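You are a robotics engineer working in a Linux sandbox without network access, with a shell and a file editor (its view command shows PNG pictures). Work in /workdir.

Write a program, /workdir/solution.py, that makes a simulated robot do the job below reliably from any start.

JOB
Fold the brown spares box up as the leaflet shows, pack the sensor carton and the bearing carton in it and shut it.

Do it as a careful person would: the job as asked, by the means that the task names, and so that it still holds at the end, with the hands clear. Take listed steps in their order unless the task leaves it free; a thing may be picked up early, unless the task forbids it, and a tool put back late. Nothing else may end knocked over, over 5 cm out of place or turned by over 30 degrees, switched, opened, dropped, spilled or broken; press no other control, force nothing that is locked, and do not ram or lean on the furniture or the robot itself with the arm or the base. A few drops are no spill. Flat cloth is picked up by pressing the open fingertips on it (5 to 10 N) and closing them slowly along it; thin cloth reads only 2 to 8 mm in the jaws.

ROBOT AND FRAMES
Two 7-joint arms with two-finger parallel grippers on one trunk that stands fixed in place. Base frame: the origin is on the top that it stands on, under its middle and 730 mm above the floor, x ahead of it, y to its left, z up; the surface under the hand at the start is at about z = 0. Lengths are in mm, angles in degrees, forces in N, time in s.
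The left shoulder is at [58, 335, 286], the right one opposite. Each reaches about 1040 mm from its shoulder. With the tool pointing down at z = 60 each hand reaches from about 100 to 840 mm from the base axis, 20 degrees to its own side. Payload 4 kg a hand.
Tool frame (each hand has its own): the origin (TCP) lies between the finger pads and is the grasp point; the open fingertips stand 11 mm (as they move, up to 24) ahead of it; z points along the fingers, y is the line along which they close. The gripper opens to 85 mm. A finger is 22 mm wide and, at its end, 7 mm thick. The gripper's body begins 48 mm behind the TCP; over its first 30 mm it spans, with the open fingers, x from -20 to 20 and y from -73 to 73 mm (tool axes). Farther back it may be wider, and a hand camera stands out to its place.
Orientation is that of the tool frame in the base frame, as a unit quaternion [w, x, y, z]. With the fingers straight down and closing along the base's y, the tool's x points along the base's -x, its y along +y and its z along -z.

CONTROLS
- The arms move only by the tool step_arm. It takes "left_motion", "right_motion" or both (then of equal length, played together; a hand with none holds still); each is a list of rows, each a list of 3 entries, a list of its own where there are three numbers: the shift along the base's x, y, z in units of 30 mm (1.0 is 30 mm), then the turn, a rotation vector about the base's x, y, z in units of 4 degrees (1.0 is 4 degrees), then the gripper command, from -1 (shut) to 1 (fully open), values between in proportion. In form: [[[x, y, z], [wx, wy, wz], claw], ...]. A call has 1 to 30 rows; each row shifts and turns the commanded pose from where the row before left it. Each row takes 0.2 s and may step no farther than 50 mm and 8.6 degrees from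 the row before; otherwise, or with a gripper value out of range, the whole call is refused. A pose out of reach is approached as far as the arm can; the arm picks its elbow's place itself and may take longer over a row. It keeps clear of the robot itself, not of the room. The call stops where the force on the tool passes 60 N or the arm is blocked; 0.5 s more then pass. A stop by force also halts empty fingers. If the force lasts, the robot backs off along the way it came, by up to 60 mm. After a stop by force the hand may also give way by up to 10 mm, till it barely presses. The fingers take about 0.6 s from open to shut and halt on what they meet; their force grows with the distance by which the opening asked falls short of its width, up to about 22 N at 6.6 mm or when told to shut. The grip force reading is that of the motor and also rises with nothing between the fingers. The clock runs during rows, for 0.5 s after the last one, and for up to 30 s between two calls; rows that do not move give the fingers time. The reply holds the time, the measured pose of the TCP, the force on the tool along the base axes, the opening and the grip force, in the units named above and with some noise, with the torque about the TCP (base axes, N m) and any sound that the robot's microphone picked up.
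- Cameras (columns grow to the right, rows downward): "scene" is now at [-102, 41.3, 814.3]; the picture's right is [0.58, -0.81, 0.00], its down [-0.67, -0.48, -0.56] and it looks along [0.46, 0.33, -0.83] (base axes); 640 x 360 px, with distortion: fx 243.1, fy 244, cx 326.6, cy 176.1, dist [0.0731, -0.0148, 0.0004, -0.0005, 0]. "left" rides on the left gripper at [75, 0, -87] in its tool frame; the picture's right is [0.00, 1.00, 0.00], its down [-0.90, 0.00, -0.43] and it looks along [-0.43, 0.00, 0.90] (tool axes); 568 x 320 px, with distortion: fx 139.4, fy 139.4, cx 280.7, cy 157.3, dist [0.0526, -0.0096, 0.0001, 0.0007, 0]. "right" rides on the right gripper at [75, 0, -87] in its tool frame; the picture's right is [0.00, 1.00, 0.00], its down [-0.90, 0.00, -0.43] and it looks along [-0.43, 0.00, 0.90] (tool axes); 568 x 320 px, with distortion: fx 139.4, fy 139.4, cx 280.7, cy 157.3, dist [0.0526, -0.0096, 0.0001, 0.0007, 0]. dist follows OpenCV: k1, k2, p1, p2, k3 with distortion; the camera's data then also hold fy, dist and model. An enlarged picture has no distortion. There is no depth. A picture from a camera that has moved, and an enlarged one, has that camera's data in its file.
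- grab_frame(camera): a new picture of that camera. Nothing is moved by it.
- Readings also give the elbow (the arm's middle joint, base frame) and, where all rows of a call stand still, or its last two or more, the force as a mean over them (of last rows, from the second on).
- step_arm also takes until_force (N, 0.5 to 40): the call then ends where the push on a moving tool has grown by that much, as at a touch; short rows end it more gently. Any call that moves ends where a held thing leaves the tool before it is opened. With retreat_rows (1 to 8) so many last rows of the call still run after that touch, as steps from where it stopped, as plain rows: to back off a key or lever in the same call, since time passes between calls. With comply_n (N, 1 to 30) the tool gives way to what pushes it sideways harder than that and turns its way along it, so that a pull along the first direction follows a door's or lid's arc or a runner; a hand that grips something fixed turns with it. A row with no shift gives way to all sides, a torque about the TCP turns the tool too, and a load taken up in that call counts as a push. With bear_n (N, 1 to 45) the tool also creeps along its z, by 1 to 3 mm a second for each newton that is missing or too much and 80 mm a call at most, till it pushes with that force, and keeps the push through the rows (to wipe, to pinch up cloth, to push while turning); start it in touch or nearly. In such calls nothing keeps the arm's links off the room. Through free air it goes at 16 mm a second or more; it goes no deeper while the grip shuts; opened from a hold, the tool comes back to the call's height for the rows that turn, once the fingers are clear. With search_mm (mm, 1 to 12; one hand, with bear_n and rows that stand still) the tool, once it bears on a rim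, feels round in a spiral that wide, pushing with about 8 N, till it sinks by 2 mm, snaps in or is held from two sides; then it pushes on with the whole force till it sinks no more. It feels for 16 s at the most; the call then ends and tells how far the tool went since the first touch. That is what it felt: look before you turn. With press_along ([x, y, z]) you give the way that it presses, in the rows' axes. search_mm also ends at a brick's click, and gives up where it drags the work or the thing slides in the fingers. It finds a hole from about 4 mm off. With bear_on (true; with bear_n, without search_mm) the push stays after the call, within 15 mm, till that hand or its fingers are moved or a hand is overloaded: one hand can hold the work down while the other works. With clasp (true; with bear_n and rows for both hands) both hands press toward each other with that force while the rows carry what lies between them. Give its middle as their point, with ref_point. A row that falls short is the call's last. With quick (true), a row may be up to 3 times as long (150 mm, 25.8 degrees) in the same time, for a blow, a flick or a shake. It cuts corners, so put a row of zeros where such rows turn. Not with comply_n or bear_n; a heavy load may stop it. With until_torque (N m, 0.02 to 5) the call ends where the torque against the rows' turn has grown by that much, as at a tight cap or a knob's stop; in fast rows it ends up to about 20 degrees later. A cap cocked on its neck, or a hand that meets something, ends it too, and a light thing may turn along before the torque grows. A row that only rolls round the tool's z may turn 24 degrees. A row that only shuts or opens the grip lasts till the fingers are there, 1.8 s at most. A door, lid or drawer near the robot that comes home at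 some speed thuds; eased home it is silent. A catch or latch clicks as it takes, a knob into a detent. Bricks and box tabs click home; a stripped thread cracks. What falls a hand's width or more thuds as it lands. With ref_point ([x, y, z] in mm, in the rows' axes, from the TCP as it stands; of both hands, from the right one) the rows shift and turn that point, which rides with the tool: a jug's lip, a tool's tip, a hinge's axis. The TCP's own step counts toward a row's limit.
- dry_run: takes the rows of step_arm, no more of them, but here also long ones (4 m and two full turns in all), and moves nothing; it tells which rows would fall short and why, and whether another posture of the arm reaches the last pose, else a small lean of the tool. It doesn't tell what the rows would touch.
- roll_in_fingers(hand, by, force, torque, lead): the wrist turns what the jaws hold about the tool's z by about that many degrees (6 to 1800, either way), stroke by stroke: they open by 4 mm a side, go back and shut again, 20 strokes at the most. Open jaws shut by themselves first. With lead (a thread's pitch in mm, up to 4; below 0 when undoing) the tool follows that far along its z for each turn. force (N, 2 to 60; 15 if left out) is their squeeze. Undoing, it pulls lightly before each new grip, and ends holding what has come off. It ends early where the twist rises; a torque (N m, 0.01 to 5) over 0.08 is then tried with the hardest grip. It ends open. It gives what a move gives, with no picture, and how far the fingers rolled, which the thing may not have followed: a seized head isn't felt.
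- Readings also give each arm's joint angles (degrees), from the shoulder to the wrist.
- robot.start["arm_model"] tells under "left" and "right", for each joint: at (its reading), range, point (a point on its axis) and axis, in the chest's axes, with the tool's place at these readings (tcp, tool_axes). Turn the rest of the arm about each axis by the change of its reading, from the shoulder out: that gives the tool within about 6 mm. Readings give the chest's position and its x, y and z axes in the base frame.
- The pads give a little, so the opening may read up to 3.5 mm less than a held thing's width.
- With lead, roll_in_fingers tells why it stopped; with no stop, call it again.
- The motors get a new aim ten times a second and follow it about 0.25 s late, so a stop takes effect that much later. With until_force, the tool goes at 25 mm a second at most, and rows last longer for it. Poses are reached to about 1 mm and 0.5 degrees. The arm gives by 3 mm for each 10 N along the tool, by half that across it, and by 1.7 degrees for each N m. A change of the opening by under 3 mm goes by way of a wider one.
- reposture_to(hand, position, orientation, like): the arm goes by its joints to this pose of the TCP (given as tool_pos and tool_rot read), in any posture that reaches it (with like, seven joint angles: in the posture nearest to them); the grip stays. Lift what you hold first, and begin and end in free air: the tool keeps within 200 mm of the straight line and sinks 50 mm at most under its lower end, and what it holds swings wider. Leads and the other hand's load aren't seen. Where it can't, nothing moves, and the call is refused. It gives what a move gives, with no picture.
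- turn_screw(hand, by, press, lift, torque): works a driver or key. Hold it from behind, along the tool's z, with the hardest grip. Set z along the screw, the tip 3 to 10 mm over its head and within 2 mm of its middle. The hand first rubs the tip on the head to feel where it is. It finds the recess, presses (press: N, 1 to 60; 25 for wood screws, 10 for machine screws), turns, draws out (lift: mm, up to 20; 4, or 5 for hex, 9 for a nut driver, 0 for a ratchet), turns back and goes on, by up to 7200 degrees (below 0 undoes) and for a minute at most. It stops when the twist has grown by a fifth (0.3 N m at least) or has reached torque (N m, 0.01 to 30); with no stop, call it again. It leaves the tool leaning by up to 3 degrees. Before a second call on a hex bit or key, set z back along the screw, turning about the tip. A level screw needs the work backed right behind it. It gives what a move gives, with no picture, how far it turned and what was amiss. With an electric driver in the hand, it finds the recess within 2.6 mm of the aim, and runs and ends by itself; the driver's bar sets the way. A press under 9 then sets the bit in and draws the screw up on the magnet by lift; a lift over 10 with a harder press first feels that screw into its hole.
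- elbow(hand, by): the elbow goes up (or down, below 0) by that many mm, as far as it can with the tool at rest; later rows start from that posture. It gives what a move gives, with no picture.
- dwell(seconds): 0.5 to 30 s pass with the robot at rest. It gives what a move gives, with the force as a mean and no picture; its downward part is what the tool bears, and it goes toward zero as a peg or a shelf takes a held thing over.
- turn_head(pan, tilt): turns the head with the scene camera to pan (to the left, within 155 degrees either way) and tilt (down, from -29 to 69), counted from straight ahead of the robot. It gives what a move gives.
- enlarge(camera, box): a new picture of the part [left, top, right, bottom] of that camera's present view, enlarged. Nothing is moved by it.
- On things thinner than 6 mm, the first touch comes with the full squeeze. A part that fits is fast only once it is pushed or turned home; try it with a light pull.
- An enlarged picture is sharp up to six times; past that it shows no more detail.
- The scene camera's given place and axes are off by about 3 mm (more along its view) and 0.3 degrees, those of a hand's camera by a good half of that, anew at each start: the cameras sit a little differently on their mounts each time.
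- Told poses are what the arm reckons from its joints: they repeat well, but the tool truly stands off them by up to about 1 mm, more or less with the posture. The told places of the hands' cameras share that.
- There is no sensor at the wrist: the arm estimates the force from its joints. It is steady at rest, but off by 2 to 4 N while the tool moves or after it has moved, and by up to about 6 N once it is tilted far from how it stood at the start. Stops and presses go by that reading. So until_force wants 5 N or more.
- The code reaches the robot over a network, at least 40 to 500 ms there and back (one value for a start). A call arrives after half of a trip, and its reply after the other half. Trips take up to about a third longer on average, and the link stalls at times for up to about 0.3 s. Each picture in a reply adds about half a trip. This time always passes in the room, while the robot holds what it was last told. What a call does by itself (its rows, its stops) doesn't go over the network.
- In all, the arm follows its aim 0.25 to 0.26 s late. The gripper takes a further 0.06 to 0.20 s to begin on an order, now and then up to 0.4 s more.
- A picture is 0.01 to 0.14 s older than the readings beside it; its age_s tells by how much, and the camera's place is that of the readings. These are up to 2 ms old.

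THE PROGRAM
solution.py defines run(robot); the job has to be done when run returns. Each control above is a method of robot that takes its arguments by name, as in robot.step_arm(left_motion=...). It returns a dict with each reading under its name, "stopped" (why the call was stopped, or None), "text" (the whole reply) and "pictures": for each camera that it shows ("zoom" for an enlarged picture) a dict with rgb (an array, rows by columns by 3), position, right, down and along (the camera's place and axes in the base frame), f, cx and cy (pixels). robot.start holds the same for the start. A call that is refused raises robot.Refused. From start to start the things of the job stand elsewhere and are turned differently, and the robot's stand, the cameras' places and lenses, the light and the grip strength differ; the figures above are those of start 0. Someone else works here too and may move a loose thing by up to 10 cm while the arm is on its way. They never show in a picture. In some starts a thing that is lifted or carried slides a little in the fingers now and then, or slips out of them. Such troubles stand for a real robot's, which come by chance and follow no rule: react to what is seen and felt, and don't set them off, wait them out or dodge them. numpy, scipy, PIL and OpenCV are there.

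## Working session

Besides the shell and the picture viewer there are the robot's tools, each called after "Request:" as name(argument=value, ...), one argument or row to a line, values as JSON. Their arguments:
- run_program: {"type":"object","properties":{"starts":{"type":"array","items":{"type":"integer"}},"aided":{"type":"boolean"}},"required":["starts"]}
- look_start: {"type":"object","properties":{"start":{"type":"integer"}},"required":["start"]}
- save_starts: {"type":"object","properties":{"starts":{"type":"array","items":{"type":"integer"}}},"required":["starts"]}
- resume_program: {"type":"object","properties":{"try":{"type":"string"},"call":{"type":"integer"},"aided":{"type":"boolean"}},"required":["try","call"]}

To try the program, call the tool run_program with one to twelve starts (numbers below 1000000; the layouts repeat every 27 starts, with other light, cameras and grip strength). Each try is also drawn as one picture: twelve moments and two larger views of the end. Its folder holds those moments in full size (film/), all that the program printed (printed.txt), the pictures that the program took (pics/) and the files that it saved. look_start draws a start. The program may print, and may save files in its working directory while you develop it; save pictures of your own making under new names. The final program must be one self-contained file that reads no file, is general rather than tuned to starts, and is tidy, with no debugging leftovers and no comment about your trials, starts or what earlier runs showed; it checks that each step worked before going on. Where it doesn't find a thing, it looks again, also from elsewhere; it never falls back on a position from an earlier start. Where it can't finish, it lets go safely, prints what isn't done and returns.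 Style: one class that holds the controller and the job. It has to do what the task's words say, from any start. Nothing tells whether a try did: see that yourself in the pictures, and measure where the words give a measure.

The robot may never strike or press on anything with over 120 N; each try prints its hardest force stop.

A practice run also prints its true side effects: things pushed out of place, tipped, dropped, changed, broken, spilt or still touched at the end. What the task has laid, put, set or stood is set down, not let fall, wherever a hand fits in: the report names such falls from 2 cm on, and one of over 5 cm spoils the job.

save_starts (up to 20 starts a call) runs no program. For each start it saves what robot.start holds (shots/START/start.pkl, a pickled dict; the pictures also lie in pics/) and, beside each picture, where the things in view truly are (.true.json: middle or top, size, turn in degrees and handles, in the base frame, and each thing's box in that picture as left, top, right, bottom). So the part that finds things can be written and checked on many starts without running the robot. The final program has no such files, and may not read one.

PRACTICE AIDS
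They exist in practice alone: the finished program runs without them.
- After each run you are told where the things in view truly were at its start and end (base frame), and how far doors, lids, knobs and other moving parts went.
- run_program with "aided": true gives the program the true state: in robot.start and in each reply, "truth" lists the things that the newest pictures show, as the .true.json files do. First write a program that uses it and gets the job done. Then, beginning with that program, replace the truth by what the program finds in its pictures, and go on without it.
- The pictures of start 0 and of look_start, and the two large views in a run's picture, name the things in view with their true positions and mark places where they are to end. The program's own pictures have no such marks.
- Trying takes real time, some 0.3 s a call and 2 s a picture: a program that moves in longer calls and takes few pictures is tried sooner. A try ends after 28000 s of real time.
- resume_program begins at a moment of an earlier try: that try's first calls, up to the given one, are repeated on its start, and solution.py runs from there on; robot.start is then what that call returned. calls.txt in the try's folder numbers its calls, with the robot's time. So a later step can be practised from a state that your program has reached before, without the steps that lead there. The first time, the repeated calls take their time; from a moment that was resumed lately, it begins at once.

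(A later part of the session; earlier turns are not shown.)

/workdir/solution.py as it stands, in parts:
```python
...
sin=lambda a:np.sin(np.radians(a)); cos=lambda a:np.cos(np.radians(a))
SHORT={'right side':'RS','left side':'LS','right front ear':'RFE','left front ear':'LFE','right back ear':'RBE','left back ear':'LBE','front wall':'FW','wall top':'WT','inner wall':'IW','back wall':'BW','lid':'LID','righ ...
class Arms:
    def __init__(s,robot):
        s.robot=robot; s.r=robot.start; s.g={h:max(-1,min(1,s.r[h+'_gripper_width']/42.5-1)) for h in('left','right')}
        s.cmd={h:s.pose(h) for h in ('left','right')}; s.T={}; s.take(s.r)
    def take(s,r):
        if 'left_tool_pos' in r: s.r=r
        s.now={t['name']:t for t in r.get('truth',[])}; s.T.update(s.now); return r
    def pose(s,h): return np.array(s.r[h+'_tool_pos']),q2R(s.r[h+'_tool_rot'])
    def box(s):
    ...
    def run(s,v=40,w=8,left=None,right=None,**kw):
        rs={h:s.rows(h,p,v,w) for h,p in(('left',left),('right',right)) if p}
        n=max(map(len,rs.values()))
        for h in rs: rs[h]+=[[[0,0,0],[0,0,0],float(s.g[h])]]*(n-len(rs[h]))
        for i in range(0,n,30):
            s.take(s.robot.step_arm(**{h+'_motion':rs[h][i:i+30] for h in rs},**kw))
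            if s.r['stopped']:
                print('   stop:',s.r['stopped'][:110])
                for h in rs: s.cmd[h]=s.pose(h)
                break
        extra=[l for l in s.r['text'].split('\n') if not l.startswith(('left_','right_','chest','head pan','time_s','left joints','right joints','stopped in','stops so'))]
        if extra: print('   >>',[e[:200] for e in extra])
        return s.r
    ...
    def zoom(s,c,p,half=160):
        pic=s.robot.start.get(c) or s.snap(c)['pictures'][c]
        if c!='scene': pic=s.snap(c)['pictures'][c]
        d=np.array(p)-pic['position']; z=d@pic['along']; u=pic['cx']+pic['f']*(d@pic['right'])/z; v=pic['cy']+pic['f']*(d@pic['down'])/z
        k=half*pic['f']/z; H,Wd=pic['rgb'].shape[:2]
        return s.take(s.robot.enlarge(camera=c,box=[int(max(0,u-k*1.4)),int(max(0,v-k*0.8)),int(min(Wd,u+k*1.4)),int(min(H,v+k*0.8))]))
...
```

Request:
run_program(
  starts=[11],
  aided=true,
)

```text
start 11: the program ran to its end; ended at 42 s after 39 calls; force stops 0; side effects: spares is still touched; picture: runs/012_start11/film.png
truly, at the start (base frame, mm): brown spares box middle [320.0, 314.0, 2.0], turned 85.0 degrees; sensor carton middle [229.0, 518.0, 10.0], turned 53.0 degrees; brown spares box inside top [319.0, 315.0, 3.0], turned 85.0 degrees; bearing carton middle [396.0, 543.0, 10.0], turned 164.0 degrees; brown spares box left front ear middle [402.0, 197.0, 2.0], turned to -0.0 degrees (shut 90.0, open 0.0); brown spares box left side middle [310.0, 205.0, 2.0], turned to 0.0 degrees (shut 90.0, open 0.0); brown spares box right side middle [330.0, 424.0, 2.0], turned to 0.0 degrees (shut 90.0, open 0.0); brown spares box left back ear middle [221.0, 213.0, 2.0], turned to 0.0 degrees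 (shut 90.0, open 0.0); brown spares box right front ear middle [422.0, 416.0, 2.0], turned to -0.0 degrees (shut 90.0, open 0.0); brown spares box right back ear middle [241.0, 432.0, 2.0], turned to 0.0 degrees (shut 90.0, open 0.0); brown spares box front wall middle [410.0, 306.0, 2.0], turned to -0.0 degrees (shut 90.0, open 0.0); brown spares box wall top middle [437.0, 304.0, 2.0], turned to -0.0 degrees (shut 90.0, open 0.0); brown spares box inner wall middle [463.0, 301.0, 2.0], turned to -0.0 degrees (shut 90.0, open 0.0); orange t-shirt middle [265.0, -202.0, 13.0], its own corners (two of the hem, then the upper outer ends) [[434.0, -37.0, 16.0], [442.0, -377.0, 8.0], [223.0, -330.0, 1.0], [125.0, -14.0, 5.0]], the middle of its top edge [162.0, -294.0, 2.0], 55% lying open; brown spares box left lid wing middle [134.0, 232.0, 2.0], turned to 0.0 degrees (shut 90.0, open 0.0); brown spares box back wall middle [230.0, 323.0, 2.0], turned to -0.0 degrees (shut 90.0, open 0.0)
truly, at the end (base frame, mm): brown spares box middle [321.0, 317.0, 2.0], turned 85.0 degrees; sensor carton middle [229.0, 518.0, 10.0], turned 53.0 degrees; brown spares box inside top [319.0, 317.0, 3.0], turned 85.0 degrees; bearing carton middle [396.0, 543.0, 10.0], turned 164.0 degrees; brown spares box right side middle [331.0, 427.0, 2.0], turned to 0.1 degrees (shut 90.0, open 0.0); brown spares box left side middle [311.0, 207.0, 2.0], turned to 0.1 degrees (shut 90.0, open 0.0); brown spares box right back ear middle [242.0, 435.0, 2.0], turned to 0.1 degrees (shut 90.0, open 0.0); brown spares box right front ear middle [423.0, 418.0, 2.0], turned to -0.0 degrees (shut 90.0, open 0.0); brown spares box back wall middle [231.0, 325.0, 2.0], turned to 0.1 degrees (shut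 90.0, open 0.0); brown spares box front wall middle [411.0, 309.0, 2.0], turned to 0.0 degrees (shut 90.0, open 0.0); brown spares box left back ear middle [222.0, 216.0, 2.0], turned to 0.1 degrees (shut 90.0, open 0.0); brown spares box left front ear middle [403.0, 199.0, 2.0], turned to 0.0 degrees (shut 90.0, open 0.0); brown spares box wall top middle [438.0, 306.0, 2.0], turned to -0.0 degrees (shut 90.0, open 0.0); brown spares box inner wall middle [464.0, 304.0, 2.0], turned to -0.0 degrees (shut 90.0, open 0.0); brown spares box right lid wing middle [153.0, 432.0, 2.0], turned to -0.0 degrees (shut 90.0, open 0.0); brown spares box lid middle [146.0, 333.0, 2.0], turned to -0.1 degrees (shut 90.0, open 0.0)
truly, parts that move: brown spares box left front ear turns from 90 (shut) to 0 (open) degrees: -0 at the start, -0 to -0 on the way, 0 at the end; brown spares box left side turns from 90 (shut) to 0 (open) degrees: 0 at the start, 0 to 0.1 on the way, 0.1 at the end; brown spares box right side turns from 90 (shut) to 0 (open) degrees: 0 at the start, 0 to 15.8 on the way, 0.1 at the end; brown spares box left back ear turns from 90 (shut) to 0 (open) degrees: 0 at the start, 0 to 0.1 on the way, 0.1 at the end; brown spares box right front ear turns from 90 (shut) to 0 (open) degrees: -0 at the start, -0 to -0 on the way, -0 at the end; brown spares box right back ear turns from 90 (shut) to 0 (open) degrees: 0 at the start, 0 to 0.1 on the way, 0.1 at the end; brown spares box front wall turns from 90 (shut) to 0 (open) degrees: -0 at the start, -0 to -0 on the way, 0 at the end; brown spares box wall top turns from 90 (shut) to 0 (open) degrees: -0 at the start, -0 to -0 on the way, -0 at the end
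r press t=5.2 | l [147.6   0.6 120.5] e[-0.4  0.7  0.5] F[-0.1 -0.3  1.1] | r [-48.3  -0.3  28.6] e[0. 0. 0.] F[-6.3  0.5 19.1] |  ([320.0, 316.0, 2.0], 85.0, 0)
A5 start [132.7   0.9  -0.1] [11.6  0.8  3.9] -0.0
    3 ang 1.9 h -0.1 d -1.7 [12.  -0.2  0.7]
    6 ang 4.7 h -0.1 d -1.6 [11.2  0.2 -0.3]
    9 ang 7.4 h -0.4 d -1.7 [10.4 -0.1 -0.8]
    12 ang 11.2 h -0.2 d -1.5 [10.7  0.5 -1.7]
    16 ang 14.5 h -0.3 d -1.5 [12.1 -0.3 -1.3]
A3 start [133.    0.2  -0.1] [5.6 0.6 2.4] 0.0
    3 ang 1.7 h -0.2 d -1.3 [ 4.8 -0.3 -0.8]
    6 ang 4.3 h -0.2 d -1.2 [ 4.6  0.1 -1.5]
    9 ang 7.4 h -0.2 d -1.4 [ 4.1  0.4 -1.8]
    12 ang 10.1 h 0.4 d -1.3 [ 4.7  2.2 -1.3]
    16 ang 11.8 h 1.4 d -1.6 [ 5.4  1.7 -0.4]
B4 start [131.6  -0.3  -0.1] [ 6.2 -1.4  2.5] 0.0
    3 ang 2.2 h -0.2 d -2.9 [ 6.3 -1.2 -0.7]
    6 ang 5.0 h -0.2 d -2.9 [ 6.1 -1.  -1.8]
    9 ang 8.0 h -0.4 d -3.0 [ 5.8 -0.7 -1.8]
    12 ang 10.5 h -0.3 d -2.9 [ 6.1  0.3 -2.5]
    16 ang 14.3 h -0.5 d -3.2 [ 7.7 -0.1 -2.7]
C4 start [132.3  -0.3  -0. ] [ 7.1 -0.3  0.9] 0.0
    3 ang 2.6 h -0.2 d -2.2 [ 8.2  0.8 -0.5]
    6 ang 5.5 h -0.3 d -2.3 [ 7.5  0.8 -0.9]
    9 ang 8.9 h -0.2 d -2.3 [ 7.3 -0.9 -1.4]
    12 ang 11.5 h -0.3 d -2.4 [ 7.5 -0.5 -1.9]
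    16 ang 15.8 h -0.3 d -2.3 [ 6.5  1.  -1.9]
```

```bash
cd /workdir
cat > dev/mech.py <<'EOF'
import numpy as np, json, cv2
from scipy.spatial.transform import Rotation as Rot
np.set_printoptions(precision=1,suppress=True,linewidth=200)
UP=np.array([0,0,1.]); U=np.array([1.,0,0]); V=np.array([0,1.,0])
HANDS=('left','right'); FOOT={'left':np.array([60,330.]),'right':np.array([60,-330.])}
def q2R(q): return Rot.from_quat([q[1],q[2],q[3],q[0]]).as_matrix()
def unit(v): v=np.array(v,float); return v/np.linalg.norm(v)
def rot(ax,deg): return Rot.from_rotvec(unit(ax)*np.radians(deg)).as_matrix()
def sin(a): return np.sin(np.radians(a))
def cos(a): return np.cos(np.radians(a))
def wrap(a): return (a+180)%360-180
def azim(v): return np.degrees(np.arctan2(v[1],v[0]))
def grip(cam,lean=(0,0,0)):
    """camera azimuth, lean vector (deg, towards where the wrist goes)"""
    R=rot(UP,cam)@np.diag([1.,-1,-1]); lean=np.array([lean[0],lean[1],0.])
    return Rot.from_rotvec(np.radians(np.cross(UP,lean))).as_matrix()@R
def split(R):
    b=-R[:,2]; h=np.hypot(b[0],b[1]); lean=np.array([b[0],b[1],0])/max(h,1e-9)*np.degrees(np.arctan2(h,b[2]))
    return azim((Rot.from_rotvec(-np.radians(np.cross(UP,lean))).as_matrix()@R)[:,0]),lean
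def reach(w): return np.sqrt(57.5**2-(w/2-5.5)**2)-33.3
SHORT={'right side':'RS','left side':'LS','right front ear':'RFE','left front ear':'LFE','right back ear':'RBE','left back ear':'LBE','front wall':'FW','wall top':'WT','inner wall':'IW','back wall':'BW','lid':'LID','right lid wing':'RW','left lid wing':'LW','lid flap':'FL'}
class Mech:
    def __init__(s,robot):
        s.robot=robot; s.r=robot.start
        s.w={h:float(np.clip(s.r[h+'_gripper_width'],0,85)) for h in HANDS}
        for h in HANDS:
            if s.w[h]<2: s.w[h]=0
        s.cmd={h:s.pose(h) for h in HANDS}; s.T={}; s.take(s.r); s.box(); s.holder=None
    def take(s,r):
        if 'left_tool_pos' in r: s.r=r
        s.now={t['name']:t for t in r.get('truth',[])}; s.T.update(s.now); return r
    def pose(s,h): return np.array(s.r[h+'_tool_pos']),q2R(s.r[h+'_tool_rot'])
    def box(s):
        b=s.T['brown spares box']; s.yaw=b['yaw']; s.B=rot(UP,b['yaw']); s.o=np.array(b['centre'][:2]+[0.])
    def W(s,p): return s.o+s.B@np.array(p,float)
    def L(s,p): return s.B.T@(np.array(p)-s.o)
    def force(s,h): return s.B.T@np.array(s.r[h+'_force'])
    def at(s,p,R,c=None,w=None):
        R=s.B@R; c=[0,0,reach(w or 0)] if c is None else c
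        return s.W(p)-R@np.array(c,float),R,w
    def tip(s,h,c):
        p,R=s.pose(h); return s.L(p+R@np.array(c,float))
    def rows(s,h,path,v,w):
        p0,R0=s.cmd[h]; out=[]
        for p,R,g in path:
            R=R0 if R is None else R; p=p0 if p is None else np.array(p,float)
            if g is not None: s.w[h]=g
            d=p-p0; rv=Rot.from_matrix(R@R0.T).as_rotvec(degrees=True)
            n=int(max(1,np.ceil(np.linalg.norm(d)/v),np.ceil(np.linalg.norm(rv)/w)))
            out+=[[list(d/n/30),list(rv/n/4),float(s.w[h]/42.5-1)]]*n; p0,R0=p,R
        s.cmd[h]=(p0,R0); return out
    def run(s,v=45,w=8.3,left=None,right=None,**kw):
        rs={h:s.rows(h,p,v,w) for h,p in(('left',left),('right',right)) if p}
        n=max(map(len,rs.values()))
        for h in rs: rs[h]+=[[[0,0,0],[0,0,0],float(s.w[h]/42.5-1)]]*(n-len(rs[h]))
        for i in range(0,n,30):
            s.take(s.robot.step_arm(**{h+'_motion':rs[h][i:i+30] for h in rs},**kw))
            extra=[l for l in s.r['text'].split('\n') if not l.startswith(('left_','right_','chest','head pan','time_s','left joints','right joints','stopped in','stops so'))]
            if extra: print('   >>',[e[:200] for e in extra])
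            if s.r['stopped']:
                if 'as much as was asked' not in s.r['stopped']: print('   stop:',s.r['stopped'][:150])
                for h in rs: s.cmd[h]=s.pose(h)
                break
        return s.r
    def go(s,h,*path,**kw): return s.run(**{h:list(path)},**kw)
    def shift(s,h,d,w=None,**kw): return s.go(h,(s.cmd[h][0]+s.B@np.array(d,float),None,w),**kw)
    def wait(s,t): s.take(s.robot.dwell(seconds=t))
    def route(s,h,goal,z):
        """up to TCP height z, across, and down to the goal"""
        p0,R0=s.cmd[h]; p1,R1,w=goal
        a,b=np.array([*p0[:2],max(p0[2],z)]),np.array([*p1[:2],max(p1[2],z)])
        (c0,l0),(c1,l1)=split(R0),split(R1)
        f0,f1=azim(p0[:2]-FOOT[h]),azim(p1[:2]-FOOT[h])
        c0,c1=f0+wrap(c0-f0),f1+wrap(c1-f1)
        n=int(max(1,np.ceil(np.linalg.norm(b-a)/44),np.ceil(np.hypot(c1-c0,np.linalg.norm(l1-l0))/8.1)))
        return ([(a,R0,None)] if a[2]>p0[2] else [])+[(a+(b-a)*t,grip(c0+(c1-c0)*t,l0+(l1-l0)*t),w) for t in np.arange(1,n+1)/n]+([goal] if b[2]>p1[2] else [])
    def travel(s,h,goal,z=100):
        s.go(h,*s.route(h,goal,z))
        e=np.linalg.norm(s.pose(h)[0]-goal[0])
        if e>3: print('   travel short',h,s.pose(h)[0]-goal[0],s.r[h+'_joint angles'])
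    def A(s,k): return [t['now'] for n,t in s.T.items() if SHORT.get(n[17:])==k][0]
    def ang(s): return ' '.join(f"{k}={s.now['brown spares box '+n]['now']:.0f}" for n,k in SHORT.items() if abs(s.now.get('brown spares box '+n,{'now':0})['now'])>1.5)
    def rep(s,tag,*hs):
        o=f"{tag} t={s.r['time_s']:.0f}"
        for h in hs: o+=f" {h[0]}: e{s.B.T@(s.pose(h)[0]-s.cmd[h][0])} F{s.force(h)} w{s.r[h+'_gripper_width']}"
        b=s.now.get('brown spares box')
        print(o,'|',s.ang(),'@%.0f,%.0f,%.0f y%.0f t%.0f'%(*b['centre'],b['yaw'],b['tilt']) if b else '')
    def snap(s,c='scene'): return s.take(s.robot.grab_frame(camera=c))
    def zoom(s,p=(0,0,20),half=150,c='scene'):
        pic=s.robot.start.get(c) if c=='scene' else None
        if pic is None: pic=s.__dict__.get('scenepic') if c=='scene' else None
        if pic is None: pic=s.snap(c)['pictures'][c]
        if c=='scene': s.scenepic=pic
        d=s.W(p)-pic['position']; z=d@pic['along']; u=pic['cx']+pic['f']*(d@pic['right'])/z; v=pic['cy']+pic['f']*(d@pic['down'])/z
        k=half*pic['f']/z; H,Wd=pic['rgb'].shape[:2]
        return s.take(s.robot.enlarge(camera=c,box=[int(max(0,u-k*1.4)),int(max(0,v-k*0.8)),int(min(Wd,u+k*1.4)),int(min(H,v+k*0.8))]))
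    def bear(s,h,n,rows=3):
        s.take(s.robot.step_arm(**{h+'_motion':[[[0,0,0],[0,0,0],float(s.w[h]/42.5-1)]]*rows},bear_n=n,bear_on=True,press_along=[0,0,-1])); s.cmd[h]=s.pose(h)
        if s.r['stopped']: print('   bear:',s.r['stopped'][:100])
    # ---------------------------------------------------------------- steps
    def aside(s,h):
        k=1 if h=='left' else -1
        if s.holder==h: s.cmd[h]=s.pose(h); s.holder=None
        s.travel(h,s.at([170*k,0,110],grip(0,[10*k,0]),w=0),z=110)
    def hold(s,h,u,v,lean=None,cam=0,n=28):
        k=1 if h=='left' else -1
        if s.holder==h: s.cmd[h]=s.pose(h)
        R=grip(cam,[20*k,0] if lean is None else lean)
        s.travel(h,s.at([u,v,12],R,w=0)); s.bear(h,n); s.holder=h; s.box()
    def drag(s,h,p,goal,yaw,cam):
        R=grip(cam)
        s.travel(h,s.at([*p,8],R,w=85))
        s.bear(h,8)
        p0,R0=s.pose(h); turn=wrap(yaw-s.yaw); q=s.L(p0); o0=s.o; o1=np.array([*goal,0.])
        path=[(o0+(o1-o0)*t+rot(UP,s.yaw+turn*t)@q,rot(UP,turn*t)@R0,None) for t in np.linspace(0,1,9)[1:]]
        s.go(h,*path,v=12,w=4,bear_n=8,press_along=[0,0,-1]); s.cmd[h]=s.pose(h); s.rep('dragged',h)
        s.shift(h,[0,0,30]); s.box()
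    def bite(s,h,H,n,L,cam,top=35):
        """first lift of a flat panel by its edge"""
        R=grip(cam); c=[-11*np.sign(R[:,0]@n),0,23.8]; H=np.array([*H,0.])
        for k in range(4):
            s.travel(h,s.at(H+n*(L+9)+UP*8,R,c,0),z=100 if k==0 else 0)
            s.go(h,s.at(H+n*(L+8)-UP*1.2,R,c),s.at(H+n*(L+2)-UP*1.2,R,c),s.at(H+n*(L-5)-UP*1.2,R,c),v=4)
            t=s.tip(h,c); edge=(t-H)@n+1.5; f0=s.force(h)@n
            P=lambda a:s.at(H+n*(edge-L+L*cos(a)-5.5+a/25)+UP*(L*sin(a)-1.2),R,c)
            s.go(h,*[P(a) for a in list(np.arange(0,20,1.5))+list(np.arange(20,top+1,3))],v=5)
            f=s.force(h)@n; s.rep(f'  bite edge {edge-L:.1f} z {t[2]:.1f} f0 {f0:.1f} f {f:.1f}')
            if f>3.5: s.wait(1)
            s.shift(h,n*(L+10-L*cos(top)),v=15)
            if f>3.5: return edge-L
        raise RuntimeError('no bite')
    def fold(s,h,H,n,L,cam,end,lean=20,hold=4):
        H=np.array([*H,0.])+n*s.bite(h,H,n,L,cam)+UP*1.5
        c=[-11*np.sign(grip(cam)[:,0]@n),0,23.8]
        e=lambda a:n*cos(a)+UP*sin(a)
        def P(a):
            ph=np.interp(a,[25,80],[0,lean]); d=np.interp(a,[12,45,90],[L*sin(12),L*sin(12),L/3])
            return s.at(H+L*e(a)+1.5*e(a-90)-d*e(max(a,90-ph))-n*np.interp(a,[12,60],[3.5,0]),grip(cam,n*ph),c)
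        s.go(h,s.at(H+n*(L+8)-UP*1.2,grip(cam),c),v=12)
        s.go(h,*[P(a) for a in list(np.arange(12,40,4))+list(np.linspace(40,end,int((end-40)/7)))],v=8)
        s.rep('  over',h); s.wait(hold)
        s.go(h,*[P(a) for a in np.linspace(end,105,5)],(P(105)[0]+s.B@(n*35+UP*10),None,None),v=15); s.rep('  set')
    def ear(s,h,k,m,side=80,z=20):
        """k: +1 right, -1 left; m: -1 front, +1 back"""
        R=grip(-90); out=U*k; fw=V*m
        c=np.array([0,-46*np.sign(R[:,1]@out),reach(85)])
        H=out*(86.3+(z+10)*cos(side))+fw*63+UP*z
        def P(a):
            e=fw*cos(a)-out*sin(a); nrm=out*cos(a)+fw*sin(a)
            return s.at(H+e*33+nrm*(1.5+11*abs(nrm@fw)+(10 if a<90 else 3.5)*abs(nrm@out)),R,c,85)
        s.travel(h,P(-18))
        s.go(h,*[P(a) for a in range(-10,141,10)],v=10); s.rep('  swept',h)
        mid=out*85.5+fw*(63-33)+UP*(z+8)
        s.go(h,s.at(mid+out*8-UP*7,R,w=70),s.at(mid+out*4-UP*5,R,w=50),s.at(mid-UP*3,R,w=30),s.at(mid,R,w=9),v=20); s.wait(4); s.rep('  pinched',h)
        s.go(h,s.at(mid-UP*3,R,w=30),(None,None,None),s.at(mid+UP*45,R,w=30),v=15); s.rep('  set')
EOF
cat > dev/tail.py <<'EOF'
def run(robot):
    s=Mech(robot)
    s.drag('right',(-30,0),(370,250),90,90)
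    s.zoom()
    s.hold('right',-40,0); s.rep('held','right')
    s.fold('left',(86.3,0),U,48,0,135)
    s.aside('right'); s.hold('left',20,0); s.rep('held','left')
    s.fold('right',(-86.3,0),-U,48,0,135)
    s.ear('right',-1,-1)
    s.aside('left'); s.hold('right',-20,10); s.rep('held','right')
    s.ear('left',1,-1)
    s.zoom()
EOF
cat dev/mech.py dev/tail.py > solution.py
```

```text
(no output)
```

Request:
run_program(
  starts=[11],
  aided=true,
)

```text
start 11: the program crashed; ended at 78 s after 36 calls; force stops 0; side effects: spares is still touched; picture: runs/013_start11/film.png
truly, at the start (base frame, mm): brown spares box middle [320.0, 314.0, 2.0], turned 85.0 degrees; sensor carton middle [229.0, 518.0, 10.0], turned 53.0 degrees; brown spares box inside top [319.0, 315.0, 3.0], turned 85.0 degrees; bearing carton middle [396.0, 543.0, 10.0], turned 164.0 degrees; brown spares box left front ear middle [402.0, 197.0, 2.0], turned to -0.0 degrees (shut 90.0, open 0.0); brown spares box left side middle [310.0, 205.0, 2.0], turned to 0.0 degrees (shut 90.0, open 0.0); brown spares box right side middle [330.0, 424.0, 2.0], turned to 0.0 degrees (shut 90.0, open 0.0); brown spares box left back ear middle [221.0, 213.0, 2.0], turned to 0.0 degrees (shut 90.0, open 0.0); brown spares box right front ear middle [422.0, 416.0, 2.0], turned to -0.0 degrees (shut 90.0, open 0.0); brown spares box right back ear middle [241.0, 432.0, 2.0], turned to 0.0 degrees (shut 90.0, open 0.0); brown spares box front wall middle [410.0, 306.0, 2.0], turned to -0.0 degrees (shut 90.0, open 0.0); brown spares box wall top middle [437.0, 304.0, 2.0], turned to -0.0 degrees (shut 90.0, open 0.0); brown spares box inner wall middle [463.0, 301.0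, 2.0], turned to -0.0 degrees (shut 90.0, open 0.0); orange t-shirt middle [265.0, -202.0, 13.0], its own corners (two of the hem, then the upper outer ends) [[434.0, -37.0, 16.0], [442.0, -377.0, 8.0], [223.0, -330.0, 1.0], [125.0, -14.0, 5.0]], the middle of its top edge [162.0, -294.0, 2.0], 55% lying open; brown spares box left lid wing middle [134.0, 232.0, 2.0], turned to 0.0 degrees (shut 90.0, open 0.0); brown spares box back wall middle [230.0, 323.0, 2.0], turned to -0.0 degrees (shut 90.0, open 0.0)
truly, at the end (base frame, mm): brown spares box middle [362.0, 272.0, 1.0], turned 84.0 degrees; sensor carton middle [229.0, 518.0, 10.0], turned 53.0 degrees; brown spares box inside top [361.0, 273.0, 3.0], turned 84.0 degrees; bearing carton middle [396.0, 543.0, 10.0], turned 164.0 degrees; brown spares box left side middle [351.0, 163.0, 2.0], turned to 1.4 degrees (shut 90.0, open 0.0); brown spares box right side middle [372.0, 364.0, 25.0], turned to 76.5 degrees (shut 90.0, open 0.0); brown spares box front wall middle [452.0, 263.0, 2.0], turned to 0.0 degrees (shut 90.0, open 0.0); brown spares box back wall middle [273.0, 282.0, 2.0], turned to 0.1 degrees (shut 90.0, open 0.0); brown spares box left back ear middle [262.0, 173.0, 2.0], turned to 0.2 degrees (shut 90.0, open 0.0); brown spares box right back ear middle [283.0, 373.0, 24.0], turned to -0.1 degrees (shut 90.0, open 0.0); brown spares box right front ear middle [464.0, 354.0, 24.0], turned to 0.0 degrees (shut 90.0, open 0.0); brown spares box left front ear middle [443.0, 153.0, 2.0], turned to 0.1 degrees (shut 90.0, open 0.0); brown spares box wall top middle [479.0, 260.0, 2.0], turned to -0.0 degrees (shut 90.0, open 0.0); brown spares box inner wall middle [505.0, 257.0, 2.0],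 turned to -0.0 degrees (shut 90.0, open 0.0); brown spares box lid middle [188.0, 291.0, 2.0], turned to -0.1 degrees (shut 90.0, open 0.0); brown spares box left lid wing middle [175.0, 192.0, 2.0], turned to 0.0 degrees (shut 90.0, open 0.0)
truly, parts that move: brown spares box left front ear turns from 90 (shut) to 0 (open) degrees: -0 at the start, -0 to 0.1 on the way, 0.1 at the end; brown spares box left side turns from 90 (shut) to 0 (open) degrees: 0 at the start, 0 to 4.6 on the way, 1.4 at the end; brown spares box right side turns from 90 (shut) to 0 (open) degrees: 0 at the start, 0 to 133.2 on the way, 76.5 at the end; brown spares box left back ear turns from 90 (shut) to 0 (open) degrees: 0 at the start, 0 to 0.3 on the way, 0.2 at the end; brown spares box right front ear turns from 90 (shut) to 0 (open) degrees: -0 at the start, -0 to -0 on the way, 0 at the end; brown spares box right back ear turns from 90 (shut) to 0 (open) degrees: 0 at the start, -0.1 to 0.1 on the way, -0.1 at the end; brown spares box front wall turns from 90 (shut) to 0 (open) degrees: -0 at the start, -0 to -0 on the way, 0 at the end; brown spares box wall top turns from 90 (shut) to 0 (open) degrees: -0 at the start, -0 to -0 on the way, -0 at the end
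dragged t=6 r: e[0. 0. 0.] F[2.6 3.4 7. ] w86.5 |  @361,271,2 y84 t0
   stop: stopped in row 1 (right hand): the held thing left the tool; the commanded pose is now the measured one
held t=12 r: e[0. 0. 0.] F[-5.8  4.6 19.1] w0.0 |  @362,272,2 y84 t0
  bite edge 0.4 z 0.0 f0 8.7 f 7.9 t=23 | RS=33 @362,272,2 y84 t0
  over t=31 l: e[ 0.7 -1.3  1. ] F[3.2 2.2 3.5] w0.0 | RS=132 @362,273,1 y84 t0
  set t=38 | RS=76 @362,273,2 y84 t0
   travel short right [ -0.9  -2.2 -18.2] [64.6, 34.5, 17.4, 99.5, -23.7, 41.3, 50.1]
held t=43 l: e[0. 0. 0.] F[-0.4  1.4 24.9] w0.0 | RS=76 @362,272,2 y84 t0
   travel short right [-0.8 -1.6 -8. ] [68.8, 49.7, 19.4, 88.7, -20.7, 45.4, 42.8]
  bite edge 5.9 z -0.0 f0 25.3 f -0.7 t=51 | RS=76 @362,272,1 y84 t0
   travel short right [-1.2 -4.1 -8. ] [68.8, 49.7, 19.7, 88.8, -21.2, 45.8, 43.4]
  bite edge 6.1 z -0.0 f0 25.2 f 2.9 t=60 | RS=76 LS=5 @362,272,1 y84 t0
   travel short right [-2.6 -4.1 -7.9] [68.2, 49.5, 18.5, 89.0, -20.1, 45.4, 42.6]
  bite edge 5.7 z 0.1 f0 24.7 f -0.5 t=68 | RS=76 @362,272,1 y84 t0
   travel short right [-2.2 -4.1 -7.9] [68.3, 49.5, 18.7, 89.0, -20.3, 45.4, 42.7]
  bite edge 6.5 z 0.1 f0 24.0 f 0.2 t=77 | RS=76 @362,272,1 y84 t0
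Traceback (most recent call last):
  File "solution.py", line 163, in run
    s.fold('right',(-86.3,0),-U,48,0,135)
    ~~~~~~^^^^^^^^^^^^^^^^^^^^^^^^^^^^^^^
  File "solution.py", line 133, in fold
    H=np.array([*H,0.])+n*s.bite(h,H,n,L,cam)+UP*1.5
                          ~~~~~~^^^^^^^^^^^^^
  File "solution.py", line 131, in bite
    raise RuntimeError('no bite')
RuntimeError: no bite
```

```bash
cd /workdir; cat dev/mech.py; cat dev/tail.py; cat dev/vis.py; ls runs
```

```text
import numpy as np, json, cv2
from scipy.spatial.transform import Rotation as Rot
np.set_printoptions(precision=1,suppress=True,linewidth=200)
UP=np.array([0,0,1.]); U=np.array([1.,0,0]); V=np.array([0,1.,0])
HANDS=('left','right'); FOOT={'left':np.array([60,330.]),'right':np.array([60,-330.])}
def q2R(q): return Rot.from_quat([q[1],q[2],q[3],q[0]]).as_matrix()
def unit(v): v=np.array(v,float); return v/np.linalg.norm(v)
def rot(ax,deg): return Rot.from_rotvec(unit(ax)*np.radians(deg)).as_matrix()
def sin(a): return np.sin(np.radians(a))
def cos(a): return np.cos(np.radians(a))
def wrap(a): return (a+180)%360-180
def azim(v): return np.degrees(np.arctan2(v[1],v[0]))
def grip(cam,lean=(0,0,0)):
    """camera azimuth, lean vector (deg, towards where the wrist goes)"""
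    R=rot(UP,cam)@np.diag([1.,-1,-1]); lean=np.array([lean[0],lean[1],0.])
    return Rot.from_rotvec(np.radians(np.cross(UP,lean))).as_matrix()@R
def split(R):
    b=-R[:,2]; h=np.hypot(b[0],b[1]); lean=np.array([b[0],b[1],0])/max(h,1e-9)*np.degrees(np.arctan2(h,b[2]))
    return azim((Rot.from_rotvec(-np.radians(np.cross(UP,lean))).as_matrix()@R)[:,0]),lean
def reach(w): return np.sqrt(57.5**2-(w/2-5.5)**2)-33.3
SHORT={'right side':'RS','left side':'LS','right front ear':'RFE','left front ear':'LFE','right back ear':'RBE','left back ear':'LBE','front wall':'FW','wall top':'WT','inner wall':'IW','back wall':'BW','lid':'LID','right lid wing':'RW','left lid wing':'LW','lid flap':'FL'}
class Mech:
    def __init__(s,robot):
        s.robot=robot; s.r=robot.start
        s.w={h:float(np.clip(s.r[h+'_gripper_width'],0,85)) for h in HANDS}
        for h in HANDS:
            if s.w[h]<2: s.w[h]=0
        s.cmd={h:s.pose(h) for h in HANDS}; s.T={}; s.take(s.r); s.box(); s.holder=None
    def take(s,r):
        if 'left_tool_pos' in r: s.r=r
        s.now={t['name']:t for t in r.get('truth',[])}; s.T.update(s.now); return r
    def pose(s,h): return np.array(s.r[h+'_tool_pos']),q2R(s.r[h+'_tool_rot'])
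    def box(s):
        b=s.T['brown spares box']; s.yaw=b['yaw']; s.B=rot(UP,b['yaw']); s.o=np.array(b['centre'][:2]+[0.])
    def W(s,p): return s.o+s.B@np.array(p,float)
    def L(s,p): return s.B.T@(np.array(p)-s.o)
    def force(s,h): return s.B.T@np.array(s.r[h+'_force'])
    def at(s,p,R,c=None,w=None):
        R=s.B@R; c=[0,0,reach(w or 0)] if c is None else c
        return s.W(p)-R@np.array(c,float),R,w
    def tip(s,h,c):
        p,R=s.pose(h); return s.L(p+R@np.array(c,float))
    def rows(s,h,path,v,w):
        p0,R0=s.cmd[h]; out=[]
        for p,R,g in path:
            R=R0 if R is None else R; p=p0 if p is None else np.array(p,float)
            if g is not None: s.w[h]=g
            d=p-p0; rv=Rot.from_matrix(R@R0.T).as_rotvec(degrees=True)
            n=int(max(1,np.ceil(np.linalg.norm(d)/v),np.ceil(np.linalg.norm(rv)/w)))
            out+=[[list(d/n/30),list(rv/n/4),float(s.w[h]/42.5-1)]]*n; p0,R0=p,R
        s.cmd[h]=(p0,R0); return out
    def run(s,v=45,w=8.3,left=None,right=None,**kw):
        rs={h:s.rows(h,p,v,w) for h,p in(('left',left),('right',right)) if p}
        n=max(map(len,rs.values()))
        for h in rs: rs[h]+=[[[0,0,0],[0,0,0],float(s.w[h]/42.5-1)]]*(n-len(rs[h]))
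        for i in range(0,n,30):
            s.take(s.robot.step_arm(**{h+'_motion':rs[h][i:i+30] for h in rs},**kw))
            extra=[l for l in s.r['text'].split('\n') if not l.startswith(('left_','right_','chest','head pan','time_s','left joints','right joints','stopped in','stops so'))]
            if extra: print('   >>',[e[:200] for e in extra])
            if s.r['stopped']:
                if 'as much as was asked' not in s.r['stopped']: print('   stop:',s.r['stopped'][:150])
                for h in rs: s.cmd[h]=s.pose(h)
                break
        return s.r
    def go(s,h,*path,**kw): return s.run(**{h:list(path)},**kw)
    def shift(s,h,d,w=None,**kw): return s.go(h,(s.cmd[h][0]+s.B@np.array(d,float),None,w),**kw)
    def wait(s,t): s.take(s.robot.dwell(seconds=t))
    def route(s,h,goal,z):
        """up to TCP height z, across, and down to the goal"""
        p0,R0=s.cmd[h]; p1,R1,w=goal
        a,b=np.array([*p0[:2],max(p0[2],z)]),np.array([*p1[:2],max(p1[2],z)])
        (c0,l0),(c1,l1)=split(R0),split(R1)
        f0,f1=azim(p0[:2]-FOOT[h]),azim(p1[:2]-FOOT[h])
        c0,c1=f0+wrap(c0-f0),f1+wrap(c1-f1)
        n=int(max(1,np.ceil(np.linalg.norm(b-a)/44),np.ceil(np.hypot(c1-c0,np.linalg.norm(l1-l0))/8.1)))
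        return ([(a,R0,None)] if a[2]>p0[2] else [])+[(a+(b-a)*t,grip(c0+(c1-c0)*t,l0+(l1-l0)*t),w) for t in np.arange(1,n+1)/n]+([goal] if b[2]>p1[2] else [])
    def travel(s,h,goal,z=100):
        s.go(h,*s.route(h,goal,z))
        e=np.linalg.norm(s.pose(h)[0]-goal[0])
        if e>3: print('   travel short',h,s.pose(h)[0]-goal[0],s.r[h+'_joint angles'])
    def A(s,k): return [t['now'] for n,t in s.T.items() if SHORT.get(n[17:])==k][0]
    def ang(s): return ' '.join(f"{k}={s.now['brown spares box '+n]['now']:.0f}" for n,k in SHORT.items() if abs(s.now.get('brown spares box '+n,{'now':0})['now'])>1.5)
    def rep(s,tag,*hs):
        o=f"{tag} t={s.r['time_s']:.0f}"
        for h in hs: o+=f" {h[0]}: e{s.B.T@(s.pose(h)[0]-s.cmd[h][0])} F{s.force(h)} w{s.r[h+'_gripper_width']}"
        b=s.now.get('brown spares box')
        print(o,'|',s.ang(),'@%.0f,%.0f,%.0f y%.0f t%.0f'%(*b['centre'],b['yaw'],b['tilt']) if b else '')
    def snap(s,c='scene'): return s.take(s.robot.grab_frame(camera=c))
    def zoom(s,p=(0,0,20),half=150,c='scene'):
        pic=s.robot.start.get(c) if c=='scene' else None
        if pic is None: pic=s.__dict__.get('scenepic') if c=='scene' else None
        if pic is None: pic=s.snap(c)['pictures'][c]
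        if c=='scene': s.scenepic=pic
        d=s.W(p)-pic['position']; z=d@pic['along']; u=pic['cx']+pic['f']*(d@pic['right'])/z; v=pic['cy']+pic['f']*(d@pic['down'])/z
        k=half*pic['f']/z; H,Wd=pic['rgb'].shape[:2]
        return s.take(s.robot.enlarge(camera=c,box=[int(max(0,u-k*1.4)),int(max(0,v-k*0.8)),int(min(Wd,u+k*1.4)),int(min(H,v+k*0.8))]))
    def bear(s,h,n,rows=3):
        s.take(s.robot.step_arm(**{h+'_motion':[[[0,0,0],[0,0,0],float(s.w[h]/42.5-1)]]*rows},bear_n=n,bear_on=True,press_along=[0,0,-1])); s.cmd[h]=s.pose(h)
        if s.r['stopped']: print('   bear:',s.r['stopped'][:100])
    # ---------------------------------------------------------------- steps
    def aside(s,h):
        k=1 if h=='left' else -1
        if s.holder==h: s.cmd[h]=s.pose(h); s.holder=None
        s.travel(h,s.at([170*k,0,110],grip(0,[10*k,0]),w=0),z=110)
    def hold(s,h,u,v,lean=None,cam=0,n=28):
        k=1 if h=='left' else -1
        if s.holder==h: s.cmd[h]=s.pose(h)
        R=grip(cam,[20*k,0] if lean is None else lean)
        s.travel(h,s.at([u,v,12],R,w=0)); s.bear(h,n); s.holder=h; s.box()
    def drag(s,h,p,goal,yaw,cam):
        R=grip(cam)
        s.travel(h,s.at([*p,8],R,w=85))
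        s.bear(h,8)
        p0,R0=s.pose(h); turn=wrap(yaw-s.yaw); q=s.L(p0); o0=s.o; o1=np.array([*goal,0.])
        path=[(o0+(o1-o0)*t+rot(UP,s.yaw+turn*t)@q,rot(UP,turn*t)@R0,None) for t in np.linspace(0,1,9)[1:]]
        s.go(h,*path,v=12,w=4,bear_n=8,press_along=[0,0,-1]); s.cmd[h]=s.pose(h); s.rep('dragged',h)
        s.shift(h,[0,0,30]); s.box()
    def bite(s,h,H,n,L,cam,top=35):
        """first lift of a flat panel by its edge"""
        R=grip(cam); c=[-11*np.sign(R[:,0]@n),0,23.8]; H=np.array([*H,0.])
        for k in range(4):
            s.travel(h,s.at(H+n*(L+9)+UP*8,R,c,0),z=100 if k==0 else 0)
            s.go(h,s.at(H+n*(L+8)-UP*1.2,R,c),s.at(H+n*(L+2)-UP*1.2,R,c),s.at(H+n*(L-5)-UP*1.2,R,c),v=4)
            t=s.tip(h,c); edge=(t-H)@n+1.5; f0=s.force(h)@n
            P=lambda a:s.at(H+n*(edge-L+L*cos(a)-5.5+a/25)+UP*(L*sin(a)-1.2),R,c)
            s.go(h,*[P(a) for a in list(np.arange(0,20,1.5))+list(np.arange(20,top+1,3))],v=5)
            f=s.force(h)@n; s.rep(f'  bite edge {edge-L:.1f} z {t[2]:.1f} f0 {f0:.1f} f {f:.1f}')
            if f>3.5: s.wait(1)
            s.shift(h,n*(L+10-L*cos(top)),v=15)
            if f>3.5: return edge-L
        raise RuntimeError('no bite')
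    def fold(s,h,H,n,L,cam,end,lean=20,hold=4):
        H=np.array([*H,0.])+n*s.bite(h,H,n,L,cam)+UP*1.5
        c=[-11*np.sign(grip(cam)[:,0]@n),0,23.8]
        e=lambda a:n*cos(a)+UP*sin(a)
        def P(a):
            ph=np.interp(a,[25,80],[0,lean]); d=np.interp(a,[12,45,90],[L*sin(12),L*sin(12),L/3])
            return s.at(H+L*e(a)+1.5*e(a-90)-d*e(max(a,90-ph))-n*np.interp(a,[12,60],[3.5,0]),grip(cam,n*ph),c)
        s.go(h,s.at(H+n*(L+8)-UP*1.2,grip(cam),c),v=12)
        s.go(h,*[P(a) for a in list(np.arange(12,40,4))+list(np.linspace(40,end,int((end-40)/7)))],v=8)
        s.rep('  over',h); s.wait(hold)
        s.go(h,*[P(a) for a in np.linspace(end,105,5)],(P(105)[0]+s.B@(n*35+UP*10),None,None),v=15); s.rep('  set')
    def ear(s,h,k,m,side=80,z=20):
        """k: +1 right, -1 left; m: -1 front, +1 back"""
        R=grip(-90); out=U*k; fw=V*m
        c=np.array([0,-46*np.sign(R[:,1]@out),reach(85)])
        H=out*(86.3+(z+10)*cos(side))+fw*63+UP*z
        def P(a):
            e=fw*cos(a)-out*sin(a); nrm=out*cos(a)+fw*sin(a)
            return s.at(H+e*33+nrm*(1.5+11*abs(nrm@fw)+(10 if a<90 else 3.5)*abs(nrm@out)),R,c,85)
        s.travel(h,P(-18))
        s.go(h,*[P(a) for a in range(-10,141,10)],v=10); s.rep('  swept',h)
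        mid=out*85.5+fw*(63-33)+UP*(z+8)
        s.go(h,s.at(mid+out*8-UP*7,R,w=70),s.at(mid+out*4-UP*5,R,w=50),s.at(mid-UP*3,R,w=30),s.at(mid,R,w=9),v=20); s.wait(4); s.rep('  pinched',h)
        s.go(h,s.at(mid-UP*3,R,w=30),(None,None,None),s.at(mid+UP*45,R,w=30),v=15); s.rep('  set')
def run(robot):
    s=Mech(robot)
    s.drag('right',(-30,0),(370,250),90,90)
    s.zoom()
    s.hold('right',-40,0); s.rep('held','right')
    s.fold('left',(86.3,0),U,48,0,135)
    s.aside('right'); s.hold('left',20,0); s.rep('held','left')
    s.fold('right',(-86.3,0),-U,48,0,135)
    s.ear('right',-1,-1)
    s.aside('left'); s.hold('right',-20,10); s.rep('held','right')
    s.ear('left',1,-1)
    s.zoom()
import cv2,json,glob,numpy as np
def load(f):
    c=json.load(open(f[:-4]+'.json')); c['rgb']=cv2.imread(f)[:,:,::-1]; return c
def project(c,P):
    d=np.asarray(P,float)-np.array(c['position'])
    z=d@np.array(c['along']); x=d@np.array(c['right'])/z; y=d@np.array(c['down'])/z
    if c.get('dist') is not None:
        k1,k2,p1,p2,k3=c['dist']; r2=x*x+y*y; f=1+k1*r2+k2*r2*r2+k3*r2**3
        x,y=x*f+2*p1*x*y+p2*(r2+2*x*x),y*f+p1*(r2+2*y*y)+2*p2*x*y
    return np.stack([c['f']*x+c['cx'],c.get('fy',c['f'])*y+c['cy']],-1)
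def grid(fs,out,n=3,size=(640,360)):
    im=[cv2.resize(cv2.imread(x),size,interpolation=cv2.INTER_AREA) for x in fs]
    for m,x in zip(im,fs): cv2.putText(m,x.split('/')[-1][:-4],(4,14),0,0.5,(0,255,255),1)
    while len(im)%n: im.append(im[0]*0)
    cv2.imwrite(out,np.vstack([np.hstack(im[i:i+n]) for i in range(0,len(im),n)]))
003_start0
004_start0
005_start0
006_start11
007_start11
008_start11
009_start11
010_start11
011_start11
012_start11
013_start11
```

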